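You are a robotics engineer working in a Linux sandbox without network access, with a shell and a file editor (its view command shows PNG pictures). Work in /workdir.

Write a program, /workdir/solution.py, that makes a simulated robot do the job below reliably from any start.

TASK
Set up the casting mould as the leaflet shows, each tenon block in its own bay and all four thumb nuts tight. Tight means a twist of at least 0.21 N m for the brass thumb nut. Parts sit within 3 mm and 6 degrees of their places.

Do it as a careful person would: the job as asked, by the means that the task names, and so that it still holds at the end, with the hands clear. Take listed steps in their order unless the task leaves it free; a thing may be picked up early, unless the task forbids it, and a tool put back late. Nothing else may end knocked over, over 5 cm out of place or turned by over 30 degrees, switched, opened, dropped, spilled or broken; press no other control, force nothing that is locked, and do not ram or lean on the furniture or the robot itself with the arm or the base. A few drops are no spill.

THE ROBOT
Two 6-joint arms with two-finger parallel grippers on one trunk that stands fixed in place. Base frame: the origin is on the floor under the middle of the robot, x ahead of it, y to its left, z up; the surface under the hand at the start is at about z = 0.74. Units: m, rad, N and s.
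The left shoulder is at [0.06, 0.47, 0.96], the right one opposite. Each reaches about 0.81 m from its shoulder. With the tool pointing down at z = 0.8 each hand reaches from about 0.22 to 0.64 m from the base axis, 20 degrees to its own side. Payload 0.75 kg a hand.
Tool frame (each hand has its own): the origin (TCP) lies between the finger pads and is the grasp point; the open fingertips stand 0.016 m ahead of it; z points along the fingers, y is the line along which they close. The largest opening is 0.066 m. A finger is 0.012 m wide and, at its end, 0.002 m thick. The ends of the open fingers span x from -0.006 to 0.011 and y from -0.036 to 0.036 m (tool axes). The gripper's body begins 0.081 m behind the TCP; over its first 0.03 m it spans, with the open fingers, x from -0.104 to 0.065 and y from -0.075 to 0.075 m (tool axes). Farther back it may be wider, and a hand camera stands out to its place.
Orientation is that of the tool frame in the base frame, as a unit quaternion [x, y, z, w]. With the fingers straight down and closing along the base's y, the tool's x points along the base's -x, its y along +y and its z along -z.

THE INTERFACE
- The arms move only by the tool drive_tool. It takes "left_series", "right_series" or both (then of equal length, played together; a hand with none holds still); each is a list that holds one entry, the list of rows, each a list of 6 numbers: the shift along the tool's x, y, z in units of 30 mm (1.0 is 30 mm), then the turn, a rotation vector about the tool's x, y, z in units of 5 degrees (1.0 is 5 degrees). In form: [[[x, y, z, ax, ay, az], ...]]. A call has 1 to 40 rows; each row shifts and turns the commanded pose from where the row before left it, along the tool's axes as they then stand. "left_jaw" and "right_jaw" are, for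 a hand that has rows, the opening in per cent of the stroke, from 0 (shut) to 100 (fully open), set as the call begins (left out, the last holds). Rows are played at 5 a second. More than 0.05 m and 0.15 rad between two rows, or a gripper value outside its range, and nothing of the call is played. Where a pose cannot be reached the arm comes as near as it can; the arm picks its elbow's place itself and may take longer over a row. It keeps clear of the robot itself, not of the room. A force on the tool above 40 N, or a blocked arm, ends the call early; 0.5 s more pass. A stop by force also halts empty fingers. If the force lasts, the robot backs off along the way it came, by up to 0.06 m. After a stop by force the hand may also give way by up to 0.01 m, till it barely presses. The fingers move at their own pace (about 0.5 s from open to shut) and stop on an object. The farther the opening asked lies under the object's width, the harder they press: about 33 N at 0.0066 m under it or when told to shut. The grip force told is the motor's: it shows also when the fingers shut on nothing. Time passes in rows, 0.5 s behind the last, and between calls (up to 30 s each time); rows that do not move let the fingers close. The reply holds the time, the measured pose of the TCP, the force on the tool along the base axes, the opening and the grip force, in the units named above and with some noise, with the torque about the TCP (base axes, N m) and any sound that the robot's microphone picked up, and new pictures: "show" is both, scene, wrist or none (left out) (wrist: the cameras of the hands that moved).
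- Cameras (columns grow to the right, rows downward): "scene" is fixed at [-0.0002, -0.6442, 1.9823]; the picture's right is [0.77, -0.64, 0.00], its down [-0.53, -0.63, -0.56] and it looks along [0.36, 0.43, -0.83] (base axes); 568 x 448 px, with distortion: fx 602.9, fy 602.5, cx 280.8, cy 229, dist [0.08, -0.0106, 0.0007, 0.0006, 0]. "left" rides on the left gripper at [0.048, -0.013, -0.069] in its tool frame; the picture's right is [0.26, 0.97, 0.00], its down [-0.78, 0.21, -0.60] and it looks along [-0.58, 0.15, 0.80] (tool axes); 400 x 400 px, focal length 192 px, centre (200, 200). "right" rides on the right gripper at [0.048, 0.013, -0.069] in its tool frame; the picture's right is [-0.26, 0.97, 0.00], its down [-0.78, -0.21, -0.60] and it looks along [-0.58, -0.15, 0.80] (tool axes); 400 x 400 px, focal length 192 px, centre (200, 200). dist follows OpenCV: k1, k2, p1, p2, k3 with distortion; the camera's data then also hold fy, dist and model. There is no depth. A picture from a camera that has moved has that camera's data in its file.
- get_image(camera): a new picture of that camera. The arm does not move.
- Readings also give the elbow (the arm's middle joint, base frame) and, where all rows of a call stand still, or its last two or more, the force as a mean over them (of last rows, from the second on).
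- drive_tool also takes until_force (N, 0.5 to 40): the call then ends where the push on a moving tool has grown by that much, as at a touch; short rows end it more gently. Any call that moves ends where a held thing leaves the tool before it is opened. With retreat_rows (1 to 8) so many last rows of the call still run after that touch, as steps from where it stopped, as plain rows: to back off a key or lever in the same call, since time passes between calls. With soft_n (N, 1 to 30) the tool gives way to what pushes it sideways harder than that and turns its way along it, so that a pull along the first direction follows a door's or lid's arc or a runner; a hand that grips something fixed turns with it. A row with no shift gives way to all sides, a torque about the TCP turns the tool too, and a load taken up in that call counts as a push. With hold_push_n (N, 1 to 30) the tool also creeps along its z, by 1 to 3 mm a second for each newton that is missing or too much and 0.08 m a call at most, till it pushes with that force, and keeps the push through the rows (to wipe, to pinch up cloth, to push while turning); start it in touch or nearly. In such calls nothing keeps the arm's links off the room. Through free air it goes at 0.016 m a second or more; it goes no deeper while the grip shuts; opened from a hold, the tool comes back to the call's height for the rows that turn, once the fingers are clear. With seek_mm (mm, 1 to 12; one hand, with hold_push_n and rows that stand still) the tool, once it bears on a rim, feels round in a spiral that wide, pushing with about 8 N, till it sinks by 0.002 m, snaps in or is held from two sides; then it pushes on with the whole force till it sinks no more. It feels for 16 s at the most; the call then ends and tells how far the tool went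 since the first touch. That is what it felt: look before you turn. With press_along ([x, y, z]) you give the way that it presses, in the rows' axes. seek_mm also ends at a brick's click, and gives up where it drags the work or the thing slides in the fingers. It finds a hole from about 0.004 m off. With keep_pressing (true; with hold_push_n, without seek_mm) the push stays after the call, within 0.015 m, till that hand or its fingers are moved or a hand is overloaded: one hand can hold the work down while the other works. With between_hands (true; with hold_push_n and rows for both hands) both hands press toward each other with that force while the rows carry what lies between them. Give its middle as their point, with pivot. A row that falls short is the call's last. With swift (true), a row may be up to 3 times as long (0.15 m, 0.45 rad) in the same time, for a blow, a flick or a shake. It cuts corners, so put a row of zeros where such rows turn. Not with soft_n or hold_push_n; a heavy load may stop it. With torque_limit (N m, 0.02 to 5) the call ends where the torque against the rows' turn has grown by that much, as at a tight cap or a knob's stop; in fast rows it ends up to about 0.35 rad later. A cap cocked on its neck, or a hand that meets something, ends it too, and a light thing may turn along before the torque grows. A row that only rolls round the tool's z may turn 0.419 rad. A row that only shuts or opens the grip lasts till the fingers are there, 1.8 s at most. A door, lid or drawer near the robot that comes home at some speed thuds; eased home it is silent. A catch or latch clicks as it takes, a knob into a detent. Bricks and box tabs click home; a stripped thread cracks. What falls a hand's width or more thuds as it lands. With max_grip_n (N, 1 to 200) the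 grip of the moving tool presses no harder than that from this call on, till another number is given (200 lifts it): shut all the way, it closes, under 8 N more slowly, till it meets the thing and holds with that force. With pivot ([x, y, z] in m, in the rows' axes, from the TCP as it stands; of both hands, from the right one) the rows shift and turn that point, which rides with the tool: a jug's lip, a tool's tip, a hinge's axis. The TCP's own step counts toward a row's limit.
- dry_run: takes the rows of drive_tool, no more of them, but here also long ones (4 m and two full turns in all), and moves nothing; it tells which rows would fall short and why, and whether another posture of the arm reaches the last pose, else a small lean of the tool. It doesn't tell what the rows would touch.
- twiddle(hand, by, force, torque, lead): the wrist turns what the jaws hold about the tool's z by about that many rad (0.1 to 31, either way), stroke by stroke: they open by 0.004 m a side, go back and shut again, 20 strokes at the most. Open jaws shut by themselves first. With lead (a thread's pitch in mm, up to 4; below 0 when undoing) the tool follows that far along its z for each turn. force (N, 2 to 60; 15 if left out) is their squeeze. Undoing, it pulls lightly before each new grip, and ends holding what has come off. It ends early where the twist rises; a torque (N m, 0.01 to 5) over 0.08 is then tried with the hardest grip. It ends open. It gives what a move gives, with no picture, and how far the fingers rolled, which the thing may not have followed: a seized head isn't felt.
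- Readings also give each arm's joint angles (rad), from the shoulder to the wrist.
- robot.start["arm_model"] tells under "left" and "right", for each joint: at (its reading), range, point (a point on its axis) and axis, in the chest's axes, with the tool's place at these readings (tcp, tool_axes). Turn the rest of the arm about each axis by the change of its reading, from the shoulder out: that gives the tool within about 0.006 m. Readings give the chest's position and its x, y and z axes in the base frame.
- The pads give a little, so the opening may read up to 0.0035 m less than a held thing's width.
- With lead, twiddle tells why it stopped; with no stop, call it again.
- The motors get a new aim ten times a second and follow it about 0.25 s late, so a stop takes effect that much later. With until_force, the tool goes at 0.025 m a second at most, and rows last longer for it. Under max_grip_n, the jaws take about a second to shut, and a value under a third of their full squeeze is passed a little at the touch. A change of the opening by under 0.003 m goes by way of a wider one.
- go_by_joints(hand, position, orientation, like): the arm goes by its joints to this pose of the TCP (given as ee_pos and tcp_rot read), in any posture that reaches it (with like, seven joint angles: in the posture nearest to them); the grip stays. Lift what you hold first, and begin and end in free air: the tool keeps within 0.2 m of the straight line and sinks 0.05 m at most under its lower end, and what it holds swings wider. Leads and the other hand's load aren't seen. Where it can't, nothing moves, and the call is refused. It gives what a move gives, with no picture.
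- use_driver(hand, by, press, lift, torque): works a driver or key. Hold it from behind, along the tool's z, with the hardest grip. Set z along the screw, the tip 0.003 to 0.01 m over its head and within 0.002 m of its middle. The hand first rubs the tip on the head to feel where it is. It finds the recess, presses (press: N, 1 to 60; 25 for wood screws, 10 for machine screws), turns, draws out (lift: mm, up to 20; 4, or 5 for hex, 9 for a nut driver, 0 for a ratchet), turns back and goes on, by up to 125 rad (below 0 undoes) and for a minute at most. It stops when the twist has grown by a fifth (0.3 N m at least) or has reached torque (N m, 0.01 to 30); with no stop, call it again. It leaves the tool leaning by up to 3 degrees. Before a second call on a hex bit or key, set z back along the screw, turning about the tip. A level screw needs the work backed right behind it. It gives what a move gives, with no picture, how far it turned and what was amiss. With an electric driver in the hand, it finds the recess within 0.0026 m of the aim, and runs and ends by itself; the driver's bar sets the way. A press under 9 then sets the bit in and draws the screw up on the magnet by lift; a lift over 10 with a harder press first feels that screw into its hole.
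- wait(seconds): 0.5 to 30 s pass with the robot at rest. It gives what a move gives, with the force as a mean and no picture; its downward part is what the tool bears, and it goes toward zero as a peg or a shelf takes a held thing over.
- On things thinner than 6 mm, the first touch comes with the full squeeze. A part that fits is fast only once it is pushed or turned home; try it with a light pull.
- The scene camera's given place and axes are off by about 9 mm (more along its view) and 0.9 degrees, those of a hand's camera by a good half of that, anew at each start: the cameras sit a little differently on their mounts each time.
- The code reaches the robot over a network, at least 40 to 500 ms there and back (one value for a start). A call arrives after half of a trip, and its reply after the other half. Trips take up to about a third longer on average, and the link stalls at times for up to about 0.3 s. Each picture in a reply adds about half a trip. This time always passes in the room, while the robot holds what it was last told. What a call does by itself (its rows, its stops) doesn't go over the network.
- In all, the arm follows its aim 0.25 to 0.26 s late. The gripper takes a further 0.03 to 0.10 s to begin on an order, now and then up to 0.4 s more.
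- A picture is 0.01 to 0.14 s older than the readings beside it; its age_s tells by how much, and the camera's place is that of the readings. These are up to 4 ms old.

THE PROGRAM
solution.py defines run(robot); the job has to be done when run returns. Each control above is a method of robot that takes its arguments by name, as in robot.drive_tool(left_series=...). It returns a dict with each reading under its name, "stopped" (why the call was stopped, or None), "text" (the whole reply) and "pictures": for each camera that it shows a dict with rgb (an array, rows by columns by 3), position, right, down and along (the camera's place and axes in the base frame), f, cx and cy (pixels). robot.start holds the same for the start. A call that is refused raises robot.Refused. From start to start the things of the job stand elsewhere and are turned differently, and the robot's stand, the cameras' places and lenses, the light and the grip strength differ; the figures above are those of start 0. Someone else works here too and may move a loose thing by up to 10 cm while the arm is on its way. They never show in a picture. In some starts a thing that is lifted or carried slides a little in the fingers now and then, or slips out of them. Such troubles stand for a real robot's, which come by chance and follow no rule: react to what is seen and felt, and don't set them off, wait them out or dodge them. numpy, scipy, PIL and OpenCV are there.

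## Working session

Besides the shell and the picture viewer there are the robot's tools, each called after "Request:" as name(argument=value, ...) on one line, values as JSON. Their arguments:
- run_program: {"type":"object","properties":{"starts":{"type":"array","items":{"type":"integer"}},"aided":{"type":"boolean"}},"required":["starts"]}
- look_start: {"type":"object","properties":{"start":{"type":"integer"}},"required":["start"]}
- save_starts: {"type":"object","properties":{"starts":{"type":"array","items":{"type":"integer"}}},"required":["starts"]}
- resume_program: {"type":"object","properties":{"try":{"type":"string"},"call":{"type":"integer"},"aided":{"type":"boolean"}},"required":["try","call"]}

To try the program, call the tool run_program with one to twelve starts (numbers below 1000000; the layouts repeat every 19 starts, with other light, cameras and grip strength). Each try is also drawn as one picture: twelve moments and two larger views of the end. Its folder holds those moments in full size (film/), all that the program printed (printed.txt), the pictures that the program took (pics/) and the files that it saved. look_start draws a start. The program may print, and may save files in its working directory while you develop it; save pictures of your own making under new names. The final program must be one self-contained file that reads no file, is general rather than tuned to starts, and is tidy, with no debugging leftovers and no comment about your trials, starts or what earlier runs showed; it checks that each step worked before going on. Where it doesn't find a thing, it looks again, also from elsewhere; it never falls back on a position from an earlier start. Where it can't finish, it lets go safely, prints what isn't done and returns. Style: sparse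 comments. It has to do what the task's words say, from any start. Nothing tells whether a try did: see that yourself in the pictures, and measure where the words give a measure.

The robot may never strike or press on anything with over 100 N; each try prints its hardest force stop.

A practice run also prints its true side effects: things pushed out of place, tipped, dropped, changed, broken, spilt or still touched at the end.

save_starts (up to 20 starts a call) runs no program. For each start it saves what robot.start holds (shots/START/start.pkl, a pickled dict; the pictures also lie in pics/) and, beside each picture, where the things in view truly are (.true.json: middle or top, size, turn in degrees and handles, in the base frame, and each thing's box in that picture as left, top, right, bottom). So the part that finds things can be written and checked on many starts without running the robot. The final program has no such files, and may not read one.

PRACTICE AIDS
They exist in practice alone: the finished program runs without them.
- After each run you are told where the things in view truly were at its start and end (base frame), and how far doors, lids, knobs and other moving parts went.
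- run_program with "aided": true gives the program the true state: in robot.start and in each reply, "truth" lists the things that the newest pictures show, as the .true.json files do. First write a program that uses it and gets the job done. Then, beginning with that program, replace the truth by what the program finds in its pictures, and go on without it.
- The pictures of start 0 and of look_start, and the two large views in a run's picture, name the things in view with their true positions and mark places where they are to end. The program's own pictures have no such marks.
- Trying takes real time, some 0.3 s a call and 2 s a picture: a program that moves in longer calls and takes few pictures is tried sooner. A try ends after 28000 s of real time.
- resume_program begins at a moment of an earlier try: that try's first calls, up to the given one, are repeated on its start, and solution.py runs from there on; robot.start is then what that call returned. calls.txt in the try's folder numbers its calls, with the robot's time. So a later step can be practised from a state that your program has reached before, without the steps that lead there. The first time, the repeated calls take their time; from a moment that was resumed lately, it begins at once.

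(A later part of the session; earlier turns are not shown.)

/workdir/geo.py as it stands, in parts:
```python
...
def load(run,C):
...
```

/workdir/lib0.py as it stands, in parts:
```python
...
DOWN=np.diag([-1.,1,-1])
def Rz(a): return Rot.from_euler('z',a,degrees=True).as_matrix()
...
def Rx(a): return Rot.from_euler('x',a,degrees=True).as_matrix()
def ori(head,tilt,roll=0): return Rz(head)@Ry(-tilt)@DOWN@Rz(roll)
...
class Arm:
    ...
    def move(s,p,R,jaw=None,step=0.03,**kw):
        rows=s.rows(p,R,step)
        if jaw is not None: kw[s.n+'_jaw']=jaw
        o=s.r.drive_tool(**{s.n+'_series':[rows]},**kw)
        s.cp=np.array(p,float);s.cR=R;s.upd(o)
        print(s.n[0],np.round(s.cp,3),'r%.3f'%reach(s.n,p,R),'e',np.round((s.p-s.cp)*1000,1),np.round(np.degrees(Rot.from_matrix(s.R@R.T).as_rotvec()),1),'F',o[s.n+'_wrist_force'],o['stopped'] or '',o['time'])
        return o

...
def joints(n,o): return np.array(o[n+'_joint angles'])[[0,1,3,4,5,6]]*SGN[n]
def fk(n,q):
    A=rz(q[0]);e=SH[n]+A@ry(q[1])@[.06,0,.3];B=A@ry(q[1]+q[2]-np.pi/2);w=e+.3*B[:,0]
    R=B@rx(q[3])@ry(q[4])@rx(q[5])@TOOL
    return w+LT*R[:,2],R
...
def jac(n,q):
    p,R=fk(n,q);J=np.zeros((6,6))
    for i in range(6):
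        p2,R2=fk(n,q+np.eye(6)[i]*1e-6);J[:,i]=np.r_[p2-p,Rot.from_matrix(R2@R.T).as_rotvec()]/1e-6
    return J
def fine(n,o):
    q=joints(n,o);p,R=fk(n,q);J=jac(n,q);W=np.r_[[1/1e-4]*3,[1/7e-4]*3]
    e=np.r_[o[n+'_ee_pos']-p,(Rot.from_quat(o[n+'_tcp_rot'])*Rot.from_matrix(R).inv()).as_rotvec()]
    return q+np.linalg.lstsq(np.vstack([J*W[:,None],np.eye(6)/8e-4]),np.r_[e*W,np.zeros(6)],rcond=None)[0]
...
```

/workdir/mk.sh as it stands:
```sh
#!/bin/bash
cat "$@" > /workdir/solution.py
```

Request:
run_program(starts=[3])

```text
start 3: the program ran to its end; ended at 219 s after 159 calls; force stops 0; side effects: none; picture: runs/008_start3/film.png
truly, at the start (base frame, m): red tenon block middle [0.497, -0.4, 0.756], turned 165.0 degrees; green tenon block middle [0.31, -0.202, 0.756], turned -18.0 degrees; blue tenon block middle [0.349, -0.338, 0.762], turned 165.0 degrees; yellow end wall middle [0.581, 0.277, 0.775], turned -90.0 degrees; yellow end wall middle [0.628, 0.277, 0.775], turned -90.0 degrees; white bay wall middle [0.397, 0.277, 0.773], turned -90.0 degrees; white bay wall middle [0.442, 0.277, 0.773], turned -90.0 degrees; white bay wall middle [0.487, 0.277, 0.773], turned -90.0 degrees; white bay wall middle [0.532, 0.277, 0.773], turned -90.0 degrees; aluminium clamp bar middle [0.51, -0.127, 0.768], turned -90.0 degrees; aluminium clamp bar middle [0.51, -0.183, 0.768], turned -90.0 degrees; thick red washer middle [0.363, -0.153, 0.751], turned 21.0 degrees; thick red washer middle [0.412, -0.356, 0.756], turned -108.0 degrees; thick red washer middle [0.49, -0.325, 0.756], turned -70.0 degrees; thick red washer middle [0.337, -0.277, 0.744], turned -117.0 degrees; brass thumb nut middle [0.338, -0.055, 0.748], turned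 172.0 degrees
truly, at the end (base frame, m): red tenon block middle [0.497, -0.4, 0.756], turned 165.0 degrees; green tenon block middle [0.31, -0.202, 0.756], turned -18.0 degrees; blue tenon block middle [0.349, -0.338, 0.762], turned 165.0 degrees; yellow end wall middle [0.581, 0.277, 0.775], turned -90.0 degrees; yellow end wall middle [0.628, 0.277, 0.775], turned -90.0 degrees; white bay wall middle [0.397, 0.277, 0.773], turned -90.0 degrees; white bay wall middle [0.442, 0.277, 0.773], turned -90.0 degrees; white bay wall middle [0.487, 0.277, 0.773], turned -90.0 degrees; white bay wall middle [0.532, 0.277, 0.773], turned -90.0 degrees; aluminium clamp bar middle [0.51, -0.127, 0.768], turned -90.0 degrees; aluminium clamp bar middle [0.51, -0.183, 0.768], turned -90.0 degrees; thick red washer middle [0.363, -0.153, 0.751], turned 21.0 degrees; thick red washer middle [0.412, -0.356, 0.756], turned -108.0 degrees; thick red washer middle [0.49, -0.325, 0.756], turned -70.0 degrees; thick red washer middle [0.337, -0.277, 0.744], turned -117.0 degrees; brass thumb nut middle [0.338, -0.055, 0.748], turned 172.0 degrees
r [ 0.3  -0.4   1.05] r0.383 e [-1.6 -1.4 -1.5] [ 0.2  0.5 -0.1] F [8.1, 1.7, 4.5]  2.4
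l [0.58 0.1  0.97] r0.529 e [-2.   2.7  5.7] [-0.4  0.   0.3] F [-1.3, 0.4, 4.2]  4.8
```

```bash
cd /workdir; python3 - <<'E'
from lib0 import *
q0,log=pickle.load(open('runs/008_start3/log.pkl','rb'))
last=None
for d in log:
    q=(fine('left',d['o'])-q0)*1e3;t=d['tag']
    if isinstance(t,int):
        if t!=last: print('\nJ',t,end=' ')
        print('%s>%.1f'%('w' if d['qs'] is None else int(round((d['qs'][-1]-q0)[t]*1e3)),q[t]),end=' ')
    else: print('\n',t,d['o']['time'],np.round(q,1),np.round((d['o']['left_ee_pos']-fk('left',q0)[0])*1e3,1),end='')
    last=t
print()
for d in log[43:55]:
    p,R=fk('left',d['qs'][-1]);print(np.round((fine('left',d['o'])-d['qs'][-1])*1e3,1),np.round((d['o']['left_ee_pos']-p)*1e3,1))
E
```

```text
 eps 9.6 [  2.6 -12.2  10.3  -8.8   0.6   3. ] [-1.7  1.9  3.3]
 eps 14.4 [  2.5 -11.5  11.4  -9.3  -0.6   3.9] [-1.8  1.9  2.5]
 eps 19.2 [  2.3 -10.9  12.7  -8.2  -1.1   3.5] [-2.   2.   1.7]
 eps1 24.0 [ 2.2 -6.1  5.2 -7.9  1.4  1.5] [-0.9  1.2  1.5]
 eps1 28.9 [ 1.9 -4.5  1.5 -7.8  3.5  1.3] [-0.6  0.8  1.7]
J 0 10>9.2 20>20.1 30>27.5 40>39.0 30>33.4 20>23.6 10>16.0 0>3.9 -10>-6.2 -20>-16.3 -10>-12.5 0>-2.0 
 - 56.2 [ -1.7   0.1   2.8 -14.4  -1.8  10.3] [-2.1 -2.  -1.1]
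J 0 2>-1.4 4>-0.2 6>4.4 8>4.6 10>7.6 12>10.6 14>11.6 16>13.5 18>16.4 20>19.5 22>19.5 24>24.3 22>24.3 20>24.3 18>22.0 16>19.5 14>18.6 12>16.1 10>14.1 8>12.5 6>9.4 4>6.4 2>4.9 0>1.4 
 - 76.3 [ 1.1  0.8  3.8 -0.  -1.8 -7.1] [-0.1  0.9 -1.9]
J 1 10>0.8 20>11.1 30>24.3 40>33.7 30>33.5 20>33.8 10>32.9 0>26.4 -10>19.4 -20>3.2 -10>2.4 0>2.4 
 - 103.6 [ 0.9  2.2  3.3 -1.8  3.2 -1.7] [-0.8  1.  -3.3]
J 1 2>2.3 4>2.3 6>2.9 8>2.9 10>5.3 12>5.4 14>7.2 16>12.5 18>12.9 20>14.3 22>15.3 24>18.8 22>19.1 20>19.2 18>19.2 16>19.3 14>18.9 12>18.8 10>19.3 8>19.3 6>18.6 4>18.6 2>18.5 0>18.4 
 - 124.1 [  0.7  17.7  -4.2 -13.4   4.1   3.3] [ -0.5  -1.  -10.1]
J 2 10>10.4 20>21.8 30>33.2 40>47.8 30>41.2 20>31.0 10>12.1 0>2.1 -10>-6.6 -20>-28.0 -10>-17.4 0>-7.2 
 - 151.3 [  1.2   9.8  -6.9 -12.6   3.6   8.9] [ 0.3 -1.1 -3.8]
J 2 2>-3.6 4>1.5 6>1.8 8>1.7 10>4.5 12>12.3 14>19.1 16>19.2 18>19.0 20>19.7 22>21.3 24>21.1 22>21.4 20>21.6 18>21.5 16>21.3 14>19.3 12>14.0 10>12.8 8>12.9 6>6.5 4>5.7 2>5.3 0>5.5 
 - 171.8 [ 0.8  6.6  5.4 -6.6 -1.  -0.5] [-1.   0.4 -6.4]
J 4 10>10.7 20>22.2 30>37.4 40>38.2 30>39.5 20>33.1 10>26.5 0>12.7 -10>-4.3 -20>-13.5 -10>-16.9 0>-3.0 
 - 199.1 [  1.1   5.1   2.9 -13.1  -2.9   9.7] [-0.6 -0.5 -4.1]
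J 4 2>-2.9 4>-3.3 6>13.7 8>13.8 10>14.5 12>13.9 14>11.8 16>12.8 18>14.0 20>13.9 22>25.2 24>26.4 22>26.4 20>27.1 18>28.4 16>28.4 14>14.9 12>14.6 10>14.5 8>14.5 6>12.5 4>11.4 2>11.2 0>11.2 
 - 219.3 [  1.3   3.7  -0.5 -15.4  10.6  11.4] [-1.9  0.2 -3.6]
[  1.   -9.2   3.2 -18.2   1.5  12.4] [-1.8 -0.6  4.3]
[  0.7  -8.9   3.9 -16.9  -1.9  12.3] [-1.5 -0.9  4.3]
[  0.8  -5.7  -1.4 -16.3   3.7  11.6] [-1.1 -1.   3.7]
[ 1.  -6.3 -1.1 -6.6  6.9 -0.6] [-0.8  0.4  3.5]
[ 0.6  3.5 -3.9 -3.9  9.  -3.2] [-0.5  0.3 -1.8]
[  0.7  13.8  -6.7 -16.3  10.3  13. ] [-1.1 -1.1 -7.3]
[ 0.7 22.9 -6.7 -5.4  5.9  0.4] [  0.2  -0.4 -12.5]
[ 1.  26.4 -5.5 -5.1  9.2  0.5] [ -0.2   0.2 -15.7]
[ 1.1 29.4 -5.6 -4.9  7.6  0.3] [  0.2   0.  -17.4]
[ 1.5 23.2 -5.  -5.9  5.9  1.2] [  0.5   0.  -13.5]
[ 1.1 12.4 -1.8 -8.2  3.7  1.6] [-0.2 -0.2 -7.7]
[ 0.9  2.4  3.4 -1.8  3.1 -1.7] [-0.8  1.  -3.4]
```

```bash
cd /workdir; python3 - <<'E'
from lib0 import *
np.set_printoptions(formatter={'float':lambda v:'%6.1f'%v})
q0,log=pickle.load(open('runs/008_start3/log.pkl','rb'))
for d in log[131:157]+log[18:30]:
    o=d['o'];p,R=fk('left',d['qs'][-1]);print(d['tag'],'%3d'%round(np.abs(d['qs'][-1]-q0).max()*1e3),(joints('left',o)-q0)*1e3,(o['left_ee_pos']-p)*1e3,Rot.from_matrix(Rot.from_quat(o['left_tcp_rot']).as_matrix()@R.T).as_rotvec()*1e3,jac('left',q0).T@np.r_[o['left_wrist_force'],o['left_torque']])
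print(o['text'])
E
```

```text
-   0 [   0.4    6.2    2.7  -12.9   -3.6    9.0] [  -0.6   -0.5   -4.1] [  -2.6    8.7   -4.9] [   0.3    0.2   -0.4   -0.0   -0.3   -0.1]
4   2 [   0.4    6.2    2.7  -12.9   -3.6    9.0] [  -0.4   -0.7   -3.8] [  -3.8    7.1   -4.9] [   0.2    0.1   -0.7   -0.0   -0.5   -0.1]
4   4 [   0.4    6.2    2.7  -15.9   -3.6   11.0] [  -0.4   -1.3   -3.6] [  -8.1    6.5   -2.1] [  -0.3    0.7   -0.8    0.1   -0.9    0.1]
4   6 [   0.4    6.2    0.7  -15.9   14.4   11.0] [  -1.8   -0.2   -4.7] [  -1.0   16.2   -2.1] [   0.3    1.9    3.1   -0.1    1.5   -0.1]
4   8 [   0.4    6.2    0.7  -15.9   14.4   11.0] [  -1.5   -0.4   -4.3] [  -2.2   14.6   -2.1] [  -0.1    0.8    0.9   -0.1    0.5   -0.1]
4  10 [   0.4    6.2   -1.3  -15.9   14.4   11.0] [  -1.3   -0.6   -4.0] [  -3.4   13.0   -2.1] [  -0.1   -0.8   -2.2   -0.1   -1.2   -0.0]
4  12 [   0.4    6.2    0.7  -15.9   14.4   11.0] [  -1.1   -0.7   -3.7] [  -4.5   11.4   -2.1] [  -0.2   -0.0   -1.4   -0.1   -0.8   -0.1]
4  14 [   0.4    6.2    0.7  -15.9   12.4   11.0] [  -0.6   -0.9   -3.2] [  -6.5    7.3   -2.5] [  -0.4   -0.2   -2.1   -0.1   -1.2   -0.0]
4  16 [   0.4    6.2    0.7  -15.9   12.4   11.0] [  -0.4   -0.9   -3.1] [  -6.9    8.1   -2.2] [   0.1    1.3    1.6   -0.2    0.6   -0.1]
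4  18 [   0.4    6.2    0.7  -15.9   14.4   11.0] [  -0.1   -1.1   -2.7] [  -8.0    6.5   -2.2] [  -0.1    0.7    0.9   -0.1    0.2   -0.1]
4  20 [   0.4    6.2    0.7  -15.9   14.4   11.0] [   0.1   -1.3   -2.6] [  -9.2    4.9   -2.2] [  -0.2   -0.8   -2.3   -0.2   -1.4   -0.1]
4  22 [   0.4    6.2    0.7  -13.9   24.4   11.0] [  -1.3   -0.2   -3.8] [  -1.1   11.6   -1.9] [   0.1    1.2    2.3   -0.1    1.1   -0.1]
4  24 [   0.4    6.2    0.7  -13.9   26.4   11.0] [  -1.1   -0.3   -3.4] [  -2.3   10.0   -1.9] [  -0.6    1.4    2.1   -0.2    0.9   -0.1]
4  22 [   0.4    6.2    0.7  -13.9   26.4   11.0] [  -1.2   -0.2   -3.6] [  -1.1   11.6   -1.9] [  -0.3    1.1    1.8   -0.1    0.8   -0.1]
4  20 [   0.4    6.2   -1.3  -13.9   26.4   11.0] [  -1.5   -0.1   -3.7] [   0.1   13.2   -1.9] [  -0.0    1.3    1.9   -0.1    0.8   -0.1]
4  18 [   0.4    4.2   -1.3  -13.9   27.4   11.0] [  -1.9    0.4   -4.1] [   1.8   16.6   -2.1] [   0.2    2.6    3.7   -0.1    1.7   -0.1]
4  16 [   0.4    6.2   -1.3  -17.9   27.4   13.0] [  -2.4    0.2   -4.2] [   1.2   18.8   -2.7] [  -0.6    0.1    1.3   -0.0    1.0    0.1]
4  14 [   0.4    6.2   -1.3  -12.9   15.4   11.0] [  -0.4   -0.5   -2.6] [  -3.4    6.3   -5.4] [   0.7   -1.2   -2.7    0.0   -1.3   -0.1]
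4  12 [   0.4    6.2   -1.3  -12.9   14.4   11.0] [  -0.7   -0.4   -2.9] [  -0.4    7.3   -4.7] [  -0.4   -0.5   -1.5   -0.1   -0.8   -0.1]
4  10 [   0.4    4.2   -1.3  -12.9   14.4   11.0] [  -0.9   -0.1   -3.2] [   0.8    9.0   -4.7] [   0.1   -0.1   -0.6   -0.1   -0.4   -0.1]
4   8 [   0.4    4.2   -1.3  -12.9   14.4   11.0] [  -1.1    0.1   -3.4] [   1.9   10.6   -4.7] [   0.2    0.3   -0.0   -0.0   -0.1   -0.0]
4   6 [   0.4    4.2   -1.3  -12.9   12.4   11.0] [  -1.3   -0.0   -3.2] [   0.1   11.2   -3.3] [  -0.5   -0.3   -0.7   -0.0   -0.2    0.0]
4   4 [   0.4    4.2   -1.3  -12.9   10.4   11.0] [  -1.4    0.0   -3.4] [   1.3   12.8   -3.3] [  -0.3   -0.1   -0.7    0.1   -0.2    0.1]
4   2 [   0.4    4.2   -1.3  -13.9   10.4   11.0] [  -1.8    0.0   -3.5] [   0.6   15.0   -4.0] [  -0.3    0.9    1.6    0.0    0.8    0.1]
4   0 [   0.4    4.2   -1.3  -13.9   10.4   11.0] [  -1.9    0.2   -3.7] [   1.8   16.6   -4.0] [   0.1    1.1    1.4    0.1    0.7    0.1]
-   0 [   0.4    4.2   -2.3  -15.9   10.4   11.0] [  -1.9    0.2   -3.6] [   1.0   14.2   -4.3] [  -0.2    1.2    1.6    0.1    0.8    0.1]
0   2 [  -0.6    0.2    0.7   -5.9   -1.6    4.0] [  -2.1   -2.1   -0.7] [  -3.4    2.3   -4.4] [  -0.2   -0.7   -1.6   -0.1   -0.9   -0.1]
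0   4 [  -0.6    0.2    2.7   -5.9   -1.6    4.0] [  -2.5   -2.5   -1.1] [  -4.1    2.5   -4.6] [   0.5   -0.7   -1.4    0.2   -0.8    0.1]
0   6 [   4.4    0.2    2.7   -8.9   -1.6    7.0] [  -1.7   -1.3   -1.0] [  -2.8    2.9   -3.6] [  -0.2   -0.8   -2.0    0.1   -1.1    0.1]
0   8 [   4.4    0.2    2.7   -8.9   -1.6    4.0] [  -2.4   -2.3   -1.1] [  -4.5    6.1   -4.1] [  -0.6   -0.6   -1.4   -0.1   -0.7   -0.0]
0  10 [   7.4    0.2    2.7  -10.9   -1.6    4.0] [  -2.2   -1.9   -1.4] [  -5.9    6.5   -2.6] [  -0.8   -1.9   -2.7   -0.1   -1.2    0.1]
0  12 [  11.4    0.2    2.7  -12.9   -1.6    7.0] [  -1.9   -1.7   -1.5] [  -5.9    6.5   -4.6] [  -0.4   -1.7   -2.6    0.0   -1.2    0.1]
0  14 [  11.4    0.2    2.7   -5.9   -1.6   -0.0] [  -1.9   -1.4   -1.5] [  -4.1    4.7   -0.9] [   0.1    0.5    1.4   -0.1    0.7   -0.1]
0  16 [  13.4    0.2    2.7   -5.9   -1.6   -0.0] [  -2.0   -1.4   -1.5] [  -3.0    4.4   -0.4] [  -0.8    0.4    1.5   -0.1    0.8    0.1]
0  18 [  16.4    0.2    2.7   -7.9   -1.6    4.0] [  -1.6   -1.3   -1.7] [  -3.0    4.4   -2.4] [  -0.7    0.2    1.5   -0.0    0.9    0.1]
0  20 [  20.4    0.2    2.7  -10.9   -1.6    9.0] [  -1.5   -1.0   -1.5] [  -3.0    4.4   -4.4] [  -0.4    0.1    1.3    0.1    0.8    0.1]
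0  22 [  20.4    0.2    2.7  -10.9   -1.6    6.0] [  -2.1   -2.0   -1.5] [  -3.4    5.3   -4.1] [  -0.4    0.0    1.0   -0.0    0.7    0.1]
0  24 [  23.4    0.2    2.7  -13.9   -1.6    7.0] [  -1.2   -0.9   -1.5] [  -7.3    6.4   -1.4] [  -0.8   -0.1    0.4   -0.0    0.3    0.1]
time: 65.9
left_ee_pos: [0.5875, 0.1117, 0.9685]
left_tcp_rot: [0.269, 0.894, -0.108, 0.341]
left_wrist_force: [-2.5, 0.2, 0.2]
left_torque: [0.1, -0.05, -0.01]
left_grip_width: 0.0658
left_grip_force: 0.1
left_joint angles: [0.597, 0.565, 0.0, 1.22, 0.003, 0.625, 0.009]
left_elbow: [0.2349, 0.3527, 1.1817]
right_ee_pos: [0.2972, -0.4017, 1.0487]
right_tcp_rot: [0.001, 1.0, 0.004, -0.001]
right_wrist_force: [1.1, 1.0, 0.5]
right_torque: [0.0, 0.02, -0.01]
right_grip_width: 0.0662
right_grip_force: 0.0
right_joint angles: [0.274, -0.37, 0.0, 1.984, 0.007, 1.527, 0.276]
right_elbow: [0.0092, -0.4844, 1.2609]
left joints allow a turn about the tool's z of: [2.967, -2.967]
chest position: [0.0001, -0.0002, 0.96]
chest axes: [[1.0, 0.0, 0.0], [0.0, 1.0, 0.0], [0.0, 0.0, 1.0]]
```

```bash
cd /workdir
cat > e5.py <<'E'
def run(robot):
    L=Arm(robot,'left');R=Arm(robot,'right');log=[]
    R.move([.3,-.4,1.05],DOWN)
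    def err(o,p,Rt): return np.r_[(o['left_ee_pos']-p)*1e3,np.degrees(Rot.from_matrix(Rot.from_quat(o['left_tcp_rot']).as_matrix()@Rt.T).as_rotvec())]
    def go(wps):
        rows=[]
        for p,Rt,n in wps:
            d=p-L.cp;rv=Rot.from_matrix(L.cR.T@Rt).as_rotvec()
            for i in range(n):
                rows.append([float(v) for v in np.r_[L.cR.T@d/n/.03,np.degrees(rv/n)/5]]);L.cR=L.cR@Rot.from_rotvec(rv/n).as_matrix()
            L.cp=p.copy()
        return robot.drive_tool(left_series=[rows])
    for p,Rt in(([.64,.07,.89],ori(-35,48)),([.50,.12,.88],ori(-90,25))):
      p=np.array(p);L.move(p+[0,0,.04],Rt)
      for mode in('up','side','small'):
        c=p.copy();cR=Rt;out=[]
        for it in range(6):
            if mode=='up': o=go([(c+[0,0,.03],cR,2),(c,cR,6)])
            if mode=='side': o=go([(c+[.006,.008,.03],Rz(2)@Rx(1)@cR,2),(c+[0,0,.008],cR,4),(c,cR,3)])
            if mode=='small': o=go([(c+[0,0,.004],cR,1),(c,cR,1)])
            e=err(o,p,Rt);out.append(e);g=.8 if it else 1
            if it<5: c=c-g*e[:3]*1e-3;cR=Rot.from_rotvec(-g*np.radians(e[3:])).as_matrix()@cR
        for it in range(3):
            c=c-[0,0,.003];out.append(err(go([(c,cR,2)]),p,Rt))
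        log.append((mode,np.array(out)))
      L.move(p+[0,0,.04],Rt)
    pickle.dump(log,open('log.pkl','wb'))
E
./mk.sh lib0.py e5.py
```

```text
(no output)
```

Request:
run_program(starts=[3,7,10])

```text
start 3: the program ran to its end; ended at 96 s after 59 calls; force stops 0; side effects: none; picture: runs/009_start3/film.png
truly, at the start (base frame, m): red tenon block middle [0.497, -0.4, 0.756], turned 165.0 degrees; green tenon block middle [0.31, -0.202, 0.756], turned -18.0 degrees; blue tenon block middle [0.349, -0.338, 0.762], turned 165.0 degrees; yellow end wall middle [0.581, 0.277, 0.775], turned -90.0 degrees; yellow end wall middle [0.628, 0.277, 0.775], turned -90.0 degrees; white bay wall middle [0.397, 0.277, 0.773], turned -90.0 degrees; white bay wall middle [0.442, 0.277, 0.773], turned -90.0 degrees; white bay wall middle [0.487, 0.277, 0.773], turned -90.0 degrees; white bay wall middle [0.532, 0.277, 0.773], turned -90.0 degrees; aluminium clamp bar middle [0.51, -0.127, 0.768], turned -90.0 degrees; aluminium clamp bar middle [0.51, -0.183, 0.768], turned -90.0 degrees; thick red washer middle [0.363, -0.153, 0.751], turned 21.0 degrees; thick red washer middle [0.412, -0.356, 0.756], turned -108.0 degrees; thick red washer middle [0.49, -0.325, 0.756], turned -70.0 degrees; thick red washer middle [0.337, -0.277, 0.744], turned -117.0 degrees; brass thumb nut middle [0.338, -0.055, 0.748], turned 172.0 degrees
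truly, at the end (base frame, m): red tenon block middle [0.497, -0.4, 0.756], turned 165.0 degrees; green tenon block middle [0.31, -0.202, 0.756], turned -18.0 degrees; blue tenon block middle [0.349, -0.338, 0.762], turned 165.0 degrees; yellow end wall middle [0.581, 0.277, 0.775], turned -90.0 degrees; yellow end wall middle [0.628, 0.277, 0.775], turned -90.0 degrees; white bay wall middle [0.397, 0.277, 0.773], turned -90.0 degrees; white bay wall middle [0.442, 0.277, 0.773], turned -90.0 degrees; white bay wall middle [0.487, 0.277, 0.773], turned -90.0 degrees; white bay wall middle [0.532, 0.277, 0.773], turned -90.0 degrees; aluminium clamp bar middle [0.51, -0.127, 0.768], turned -90.0 degrees; aluminium clamp bar middle [0.51, -0.183, 0.768], turned -90.0 degrees; thick red washer middle [0.363, -0.153, 0.751], turned 21.0 degrees; thick red washer middle [0.412, -0.356, 0.756], turned -108.0 degrees; thick red washer middle [0.49, -0.325, 0.756], turned -70.0 degrees; thick red washer middle [0.337, -0.277, 0.744], turned -117.0 degrees; brass thumb nut middle [0.338, -0.055, 0.748], turned 172.0 degrees
r [ 0.3  -0.4   1.05] r0.383 e [-1.6 -1.4 -1.5] [ 0.2  0.5 -0.1] F [8.1, 1.7, 4.5]  2.4
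l [0.64 0.07 0.93] r0.566 e [-2.7  3.1 -0.2] [0.2 0.7 0.4] F [-16.1, 10.6, 0.8]  5.2
l [0.64 0.07 0.93] r0.566 e [ -0.7  -0.5 -24.5] [ 0.6  1.7 -0.3] F [3.0, -2.5, -7.8]  49.1
l [0.5  0.12 0.92] r0.533 e [  1.8   0.2 -10.7] [-0.1  1.4  0.4] F [9.1, -5.2, -3.8]  51.5
l [0.5  0.12 0.92] r0.533 e [ -1.4  -0.9 -13.4] [0.5 1.5 0. ] F [2.4, -1.4, -6.6]  95.5

start 7: the program ran to its end; ended at 101 s after 59 calls; force stops 0; side effects: none; picture: runs/009_start7/film.png
truly, at the start (base frame, m): red tenon block middle [0.378, -0.036, 0.756], turned 110.0 degrees; green tenon block middle [0.738, -0.293, 0.756], turned -76.0 degrees; blue tenon block middle [0.373, -0.219, 0.756], turned -4.0 degrees; yellow end wall middle [0.631, 0.277, 0.775], turned -90.0 degrees; yellow end wall middle [0.678, 0.277, 0.775], turned -90.0 degrees; white bay wall middle [0.447, 0.277, 0.773], turned -90.0 degrees; white bay wall middle [0.492, 0.277, 0.773], turned -90.0 degrees; white bay wall middle [0.537, 0.277, 0.773], turned -90.0 degrees; white bay wall middle [0.582, 0.277, 0.773], turned -90.0 degrees; aluminium clamp bar middle [0.56, -0.127, 0.768], turned -90.0 degrees; aluminium clamp bar middle [0.56, -0.183, 0.768], turned -90.0 degrees; thick red washer middle [0.504, -0.446, 0.744], turned 161.0 degrees; thick red washer middle [0.338, -0.346, 0.744], turned -175.0 degrees; thick red washer middle [0.599, -0.268, 0.756], turned 48.0 degrees; thick red washer middle [0.537, -0.387, 0.744], turned 57.0 degrees; brass thumb nut middle [0.372, -0.142, 0.748], turned 172.0 degrees
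truly, at the end (base frame, m): red tenon block middle [0.378, -0.036, 0.756], turned 110.0 degrees; green tenon block middle [0.738, -0.293, 0.756], turned -76.0 degrees; blue tenon block middle [0.373, -0.219, 0.756], turned -4.0 degrees; yellow end wall middle [0.631, 0.277, 0.775], turned -90.0 degrees; yellow end wall middle [0.678, 0.277, 0.775], turned -90.0 degrees; white bay wall middle [0.447, 0.277, 0.773], turned -90.0 degrees; white bay wall middle [0.492, 0.277, 0.773], turned -90.0 degrees; white bay wall middle [0.537, 0.277, 0.773], turned -90.0 degrees; white bay wall middle [0.582, 0.277, 0.773], turned -90.0 degrees; aluminium clamp bar middle [0.56, -0.127, 0.768], turned -90.0 degrees; aluminium clamp bar middle [0.56, -0.183, 0.768], turned -90.0 degrees; thick red washer middle [0.504, -0.446, 0.744], turned 161.0 degrees; thick red washer middle [0.338, -0.346, 0.744], turned -175.0 degrees; thick red washer middle [0.599, -0.268, 0.756], turned 48.0 degrees; thick red washer middle [0.537, -0.387, 0.744], turned 57.0 degrees; brass thumb nut middle [0.372, -0.142, 0.748], turned 172.0 degrees
r [ 0.3  -0.4   1.05] r0.383 e [ 1.3  1.  -0.1] [ 0.3  0.2 -0.1] F [8.6, 2.8, 3.0]  2.4
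l [0.64 0.07 0.93] r0.566 e [-1.9  0.9 -0.9] [0.2 1.1 0.2] F [-15.4, 10.7, 1.0]  5.7
l [0.64 0.07 0.93] r0.566 e [ -2.1   0.5 -22.7] [ 0.8  1.8 -0.1] F [0.2, -0.9, -6.7]  52.2
l [0.5  0.12 0.92] r0.533 e [ 2.9  0.5 -9.7] [0.1 1.4 0.6] F [18.5, -10.6, -2.3]  54.7
l [0.5  0.12 0.92] r0.533 e [ -2.6   0.1 -14.2] [ 0.5  1.6 -0.2] F [1.8, -1.9, -7.1]  101.0

start 10: the program ran to its end; ended at 102 s after 59 calls; force stops 0; side effects: none; picture: runs/009_start10/film.png
truly, at the start (base frame, m): red tenon block middle [0.719, -0.271, 0.756], turned -163.0 degrees; green tenon block middle [0.378, -0.359, 0.756], turned 37.0 degrees; blue tenon block middle [0.319, -0.12, 0.756], turned 165.0 degrees; yellow end wall middle [0.581, 0.327, 0.775], turned -90.0 degrees; yellow end wall middle [0.628, 0.327, 0.775], turned -90.0 degrees; white bay wall middle [0.397, 0.327, 0.773], turned -90.0 degrees; white bay wall middle [0.442, 0.327, 0.773], turned -90.0 degrees; white bay wall middle [0.487, 0.327, 0.773], turned -90.0 degrees; white bay wall middle [0.532, 0.327, 0.773], turned -90.0 degrees; aluminium clamp bar middle [0.51, -0.077, 0.768], turned -90.0 degrees; aluminium clamp bar middle [0.51, -0.133, 0.768], turned -90.0 degrees; thick red washer middle [0.608, -0.4, 0.744], turned -130.0 degrees; thick red washer middle [0.578, -0.211, 0.756], turned 169.0 degrees; thick red washer middle [0.298, -0.27, 0.744], turned 107.0 degrees; thick red washer middle [0.251, -0.007, 0.744], turned 161.0 degrees; brass thumb nut middle [0.588, -0.323, 0.755], turned -179.0 degrees
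truly, at the end (base frame, m): red tenon block middle [0.719, -0.271, 0.756], turned -163.0 degrees; green tenon block middle [0.378, -0.359, 0.756], turned 37.0 degrees; blue tenon block middle [0.319, -0.12, 0.756], turned 165.0 degrees; yellow end wall middle [0.581, 0.327, 0.775], turned -90.0 degrees; yellow end wall middle [0.628, 0.327, 0.775], turned -90.0 degrees; white bay wall middle [0.397, 0.327, 0.773], turned -90.0 degrees; white bay wall middle [0.442, 0.327, 0.773], turned -90.0 degrees; white bay wall middle [0.487, 0.327, 0.773], turned -90.0 degrees; white bay wall middle [0.532, 0.327, 0.773], turned -90.0 degrees; aluminium clamp bar middle [0.51, -0.077, 0.768], turned -90.0 degrees; aluminium clamp bar middle [0.51, -0.133, 0.768], turned -90.0 degrees; thick red washer middle [0.608, -0.4, 0.744], turned -130.0 degrees; thick red washer middle [0.578, -0.211, 0.756], turned 169.0 degrees; thick red washer middle [0.298, -0.27, 0.744], turned 107.0 degrees; thick red washer middle [0.251, -0.007, 0.744], turned 161.0 degrees; brass thumb nut middle [0.588, -0.323, 0.755], turned -179.0 degrees
r [ 0.3  -0.4   1.05] r0.383 e [ 2.3  1.2 -1.1] [0.5 0.2 0.3] F [9.5, 2.6, 3.3]  2.4
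l [0.64 0.07 0.93] r0.566 e [-0.7  2.1 -1.9] [0.4 0.8 0.4] F [-16.6, 11.2, 0.3]  5.3
l [0.64 0.07 0.93] r0.566 e [ -2.3  -0.8 -24.5] [ 0.8  1.8 -0.2] F [2.2, -2.1, -7.9]  52.4
l [0.5  0.12 0.92] r0.533 e [  2.5   0.  -11.1] [-0.2  1.1  0.3] F [16.5, -9.0, -2.8]  54.9
l [0.5  0.12 0.92] r0.533 e [ -3.3  -0.8 -12.5] [ 0.4  1.7 -0.1] F [1.0, -1.8, -6.6]  101.7
```

```bash
cd /workdir; python3 - <<'E'
from lib0 import *
np.set_printoptions(formatter={'float':lambda v:'%4.1f'%v})
for s in(3,7,10):
  for m,e in pickle.load(open(f'runs/009_start{s}/log.pkl','rb')):
    print(s,'%5s'%m,' '.join('%.1f,%.1f,%.1f|%.1f'%(*r[:3],np.linalg.norm(r[3:])) for r in e))
E
```

```text
3    up 0.7,-0.3,8.1|0.3 -0.5,-2.2,-0.7|0.7 0.6,0.2,-1.8|0.3 -0.6,0.2,-1.5|0.4 0.8,-0.6,1.9|0.2 0.6,-0.6,-1.6|0.2 0.4,-0.5,-3.2|0.2 0.4,-0.4,-6.5|0.2 0.1,-0.3,-9.9|0.2
3  side 1.5,0.2,0.5|0.3 1.4,0.6,1.0|0.3 -0.7,-0.7,-1.0|0.2 0.4,-1.1,2.4|0.3 -0.2,-0.1,-1.1|0.4 0.4,-0.5,0.7|0.4 0.1,-0.7,-0.5|0.5 0.1,-0.7,-2.1|0.5 0.1,-1.0,-4.5|0.7
3 small -0.7,-1.4,-2.1|0.6 -0.4,-0.1,-1.5|0.5 1.9,-1.0,1.1|0.4 -0.7,0.8,-5.4|0.3 -2.1,1.5,-6.6|0.9 0.5,-0.4,-1.0|0.2 1.0,-0.9,0.2|0.4 1.7,-1.6,1.8|0.7 2.8,-2.2,3.0|1.2
3    up 4.5,-0.6,7.8|0.6 -0.9,0.7,-1.7|0.3 0.6,0.5,-0.5|0.3 -0.1,-0.9,-0.1|0.4 -1.4,-1.4,0.4|0.3 -0.9,-0.9,0.8|0.2 -1.3,-0.8,-3.5|0.3 -1.1,-0.6,-6.0|0.2 -1.5,-0.6,-8.7|0.2
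3  side 3.1,1.1,6.0|0.6 0.2,-0.3,0.0|0.1 1.0,-0.2,1.2|0.2 -0.7,-0.3,0.0|0.5 0.3,-0.8,0.4|0.5 0.2,1.0,0.7|0.3 -0.1,0.9,-2.2|0.3 0.2,0.6,-4.7|0.3 0.8,0.3,-8.1|0.2
3 small -0.7,0.1,-3.9|0.9 -0.3,0.5,-3.7|0.7 1.1,0.4,-3.2|0.2 1.9,0.5,1.3|0.6 0.1,0.2,1.3|0.3 -0.5,0.2,1.4|0.1 0.0,-0.3,1.8|0.4 1.0,-0.8,2.0|0.6 1.0,-0.9,0.1|0.9
7    up 0.8,-0.3,6.3|0.5 0.1,0.1,-0.5|0.3 0.4,0.4,0.1|0.1 0.4,0.3,0.0|0.1 0.3,0.3,-1.4|0.2 0.5,0.2,0.5|0.1 0.0,0.5,-3.5|0.2 0.5,0.1,-5.4|0.2 0.4,-0.1,-7.9|0.1
7  side 1.5,1.2,-1.2|0.6 0.0,0.4,1.3|0.2 0.7,-0.7,3.6|0.3 0.4,0.3,0.9|0.3 -0.4,-1.5,3.0|0.3 0.3,-0.5,0.3|0.4 0.2,-0.8,-2.8|0.4 0.5,-0.8,-5.6|0.4 0.2,-0.7,-9.0|0.3
7 small -1.7,-0.3,-8.2|1.1 -0.8,-0.3,-7.1|0.8 0.7,-0.1,-3.3|0.1 0.5,0.1,0.0|0.3 0.2,1.2,-0.9|0.4 1.0,1.1,0.3|0.5 1.5,1.0,1.3|0.6 2.1,0.3,2.5|0.8 2.5,0.1,2.4|1.1
7    up 3.1,0.6,6.8|0.5 -0.4,-0.1,0.3|0.2 -0.2,-0.4,0.5|0.3 -0.4,-0.7,-0.5|0.3 -0.1,-0.2,-0.1|0.2 -0.3,0.0,0.4|0.2 0.2,-0.2,-3.1|0.3 0.0,0.2,-6.4|0.1 0.2,0.1,-8.6|0.1
7  side 3.6,0.9,7.1|0.7 -0.6,-0.1,-0.1|0.3 -0.2,-0.4,0.1|0.2 -0.3,0.1,-0.2|0.0 -0.1,-0.3,1.2|0.2 0.0,0.4,0.1|0.3 -0.1,0.5,-3.7|0.3 0.4,0.3,-5.9|0.2 0.1,0.4,-8.9|0.2
7 small -2.9,0.9,-5.9|1.3 -0.4,-0.2,-4.4|0.5 0.9,-1.2,-1.0|0.4 2.1,0.4,2.5|0.3 1.7,0.9,1.0|0.4 0.9,1.0,1.0|0.3 0.3,1.0,-0.7|0.5 0.1,0.9,-1.1|0.6 -0.2,0.7,-0.9|0.6
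10    up 1.1,-0.9,7.0|0.4 0.2,0.8,-1.0|0.2 -0.1,-0.1,0.4|0.1 0.0,-0.5,-0.2|0.2 0.0,-0.7,-0.4|0.3 0.9,0.2,-1.2|0.2 0.9,0.2,-3.2|0.2 1.0,0.2,-6.5|0.2 1.3,-0.1,-8.9|0.2
10  side 2.5,0.0,3.8|0.5 -0.7,0.4,-1.4|0.2 0.5,-0.6,2.3|0.1 0.2,0.3,0.3|0.2 -0.4,1.1,-1.4|0.3 -0.3,0.0,-0.6|0.3 -0.5,-0.2,-1.5|0.4 -0.7,0.0,-5.8|0.2 -0.2,-0.5,-8.0|0.3
10 small -1.9,-1.2,-7.5|1.1 0.0,0.3,-6.2|0.7 2.0,1.6,-4.3|0.4 1.6,1.7,-1.4|0.4 0.9,0.7,1.1|0.4 -1.1,-0.3,0.5|0.3 -0.6,-1.2,1.9|0.4 0.2,-1.7,3.1|0.7 0.5,-2.0,3.2|1.0
10    up 3.3,0.3,6.4|0.5 0.2,-0.3,0.6|0.3 -2.3,-1.2,0.4|0.3 -0.8,-0.7,-0.1|0.2 0.5,0.0,0.6|0.2 0.4,0.6,-0.7|0.4 0.5,0.9,-3.4|0.4 -0.2,1.3,-6.7|0.5 0.3,0.7,-10.0|0.4
10  side 3.2,1.2,7.3|0.7 0.2,-0.5,0.5|0.3 -0.4,0.4,0.7|0.1 0.0,0.0,0.4|0.4 -0.2,0.4,0.6|0.1 0.1,-0.7,-0.8|0.4 0.2,-0.7,-3.7|0.3 -0.7,-0.3,-7.4|0.3 0.2,-0.7,-9.9|0.1
10 small -2.3,0.7,-6.7|1.3 1.1,-0.2,-1.8|0.2 2.1,0.5,1.4|0.4 1.4,1.0,0.8|0.3 0.3,-0.2,1.1|0.3 -1.2,0.3,0.9|0.3 -0.1,0.0,1.4|0.3 0.8,-0.4,1.6|0.4 1.2,-1.0,1.0|0.7
```

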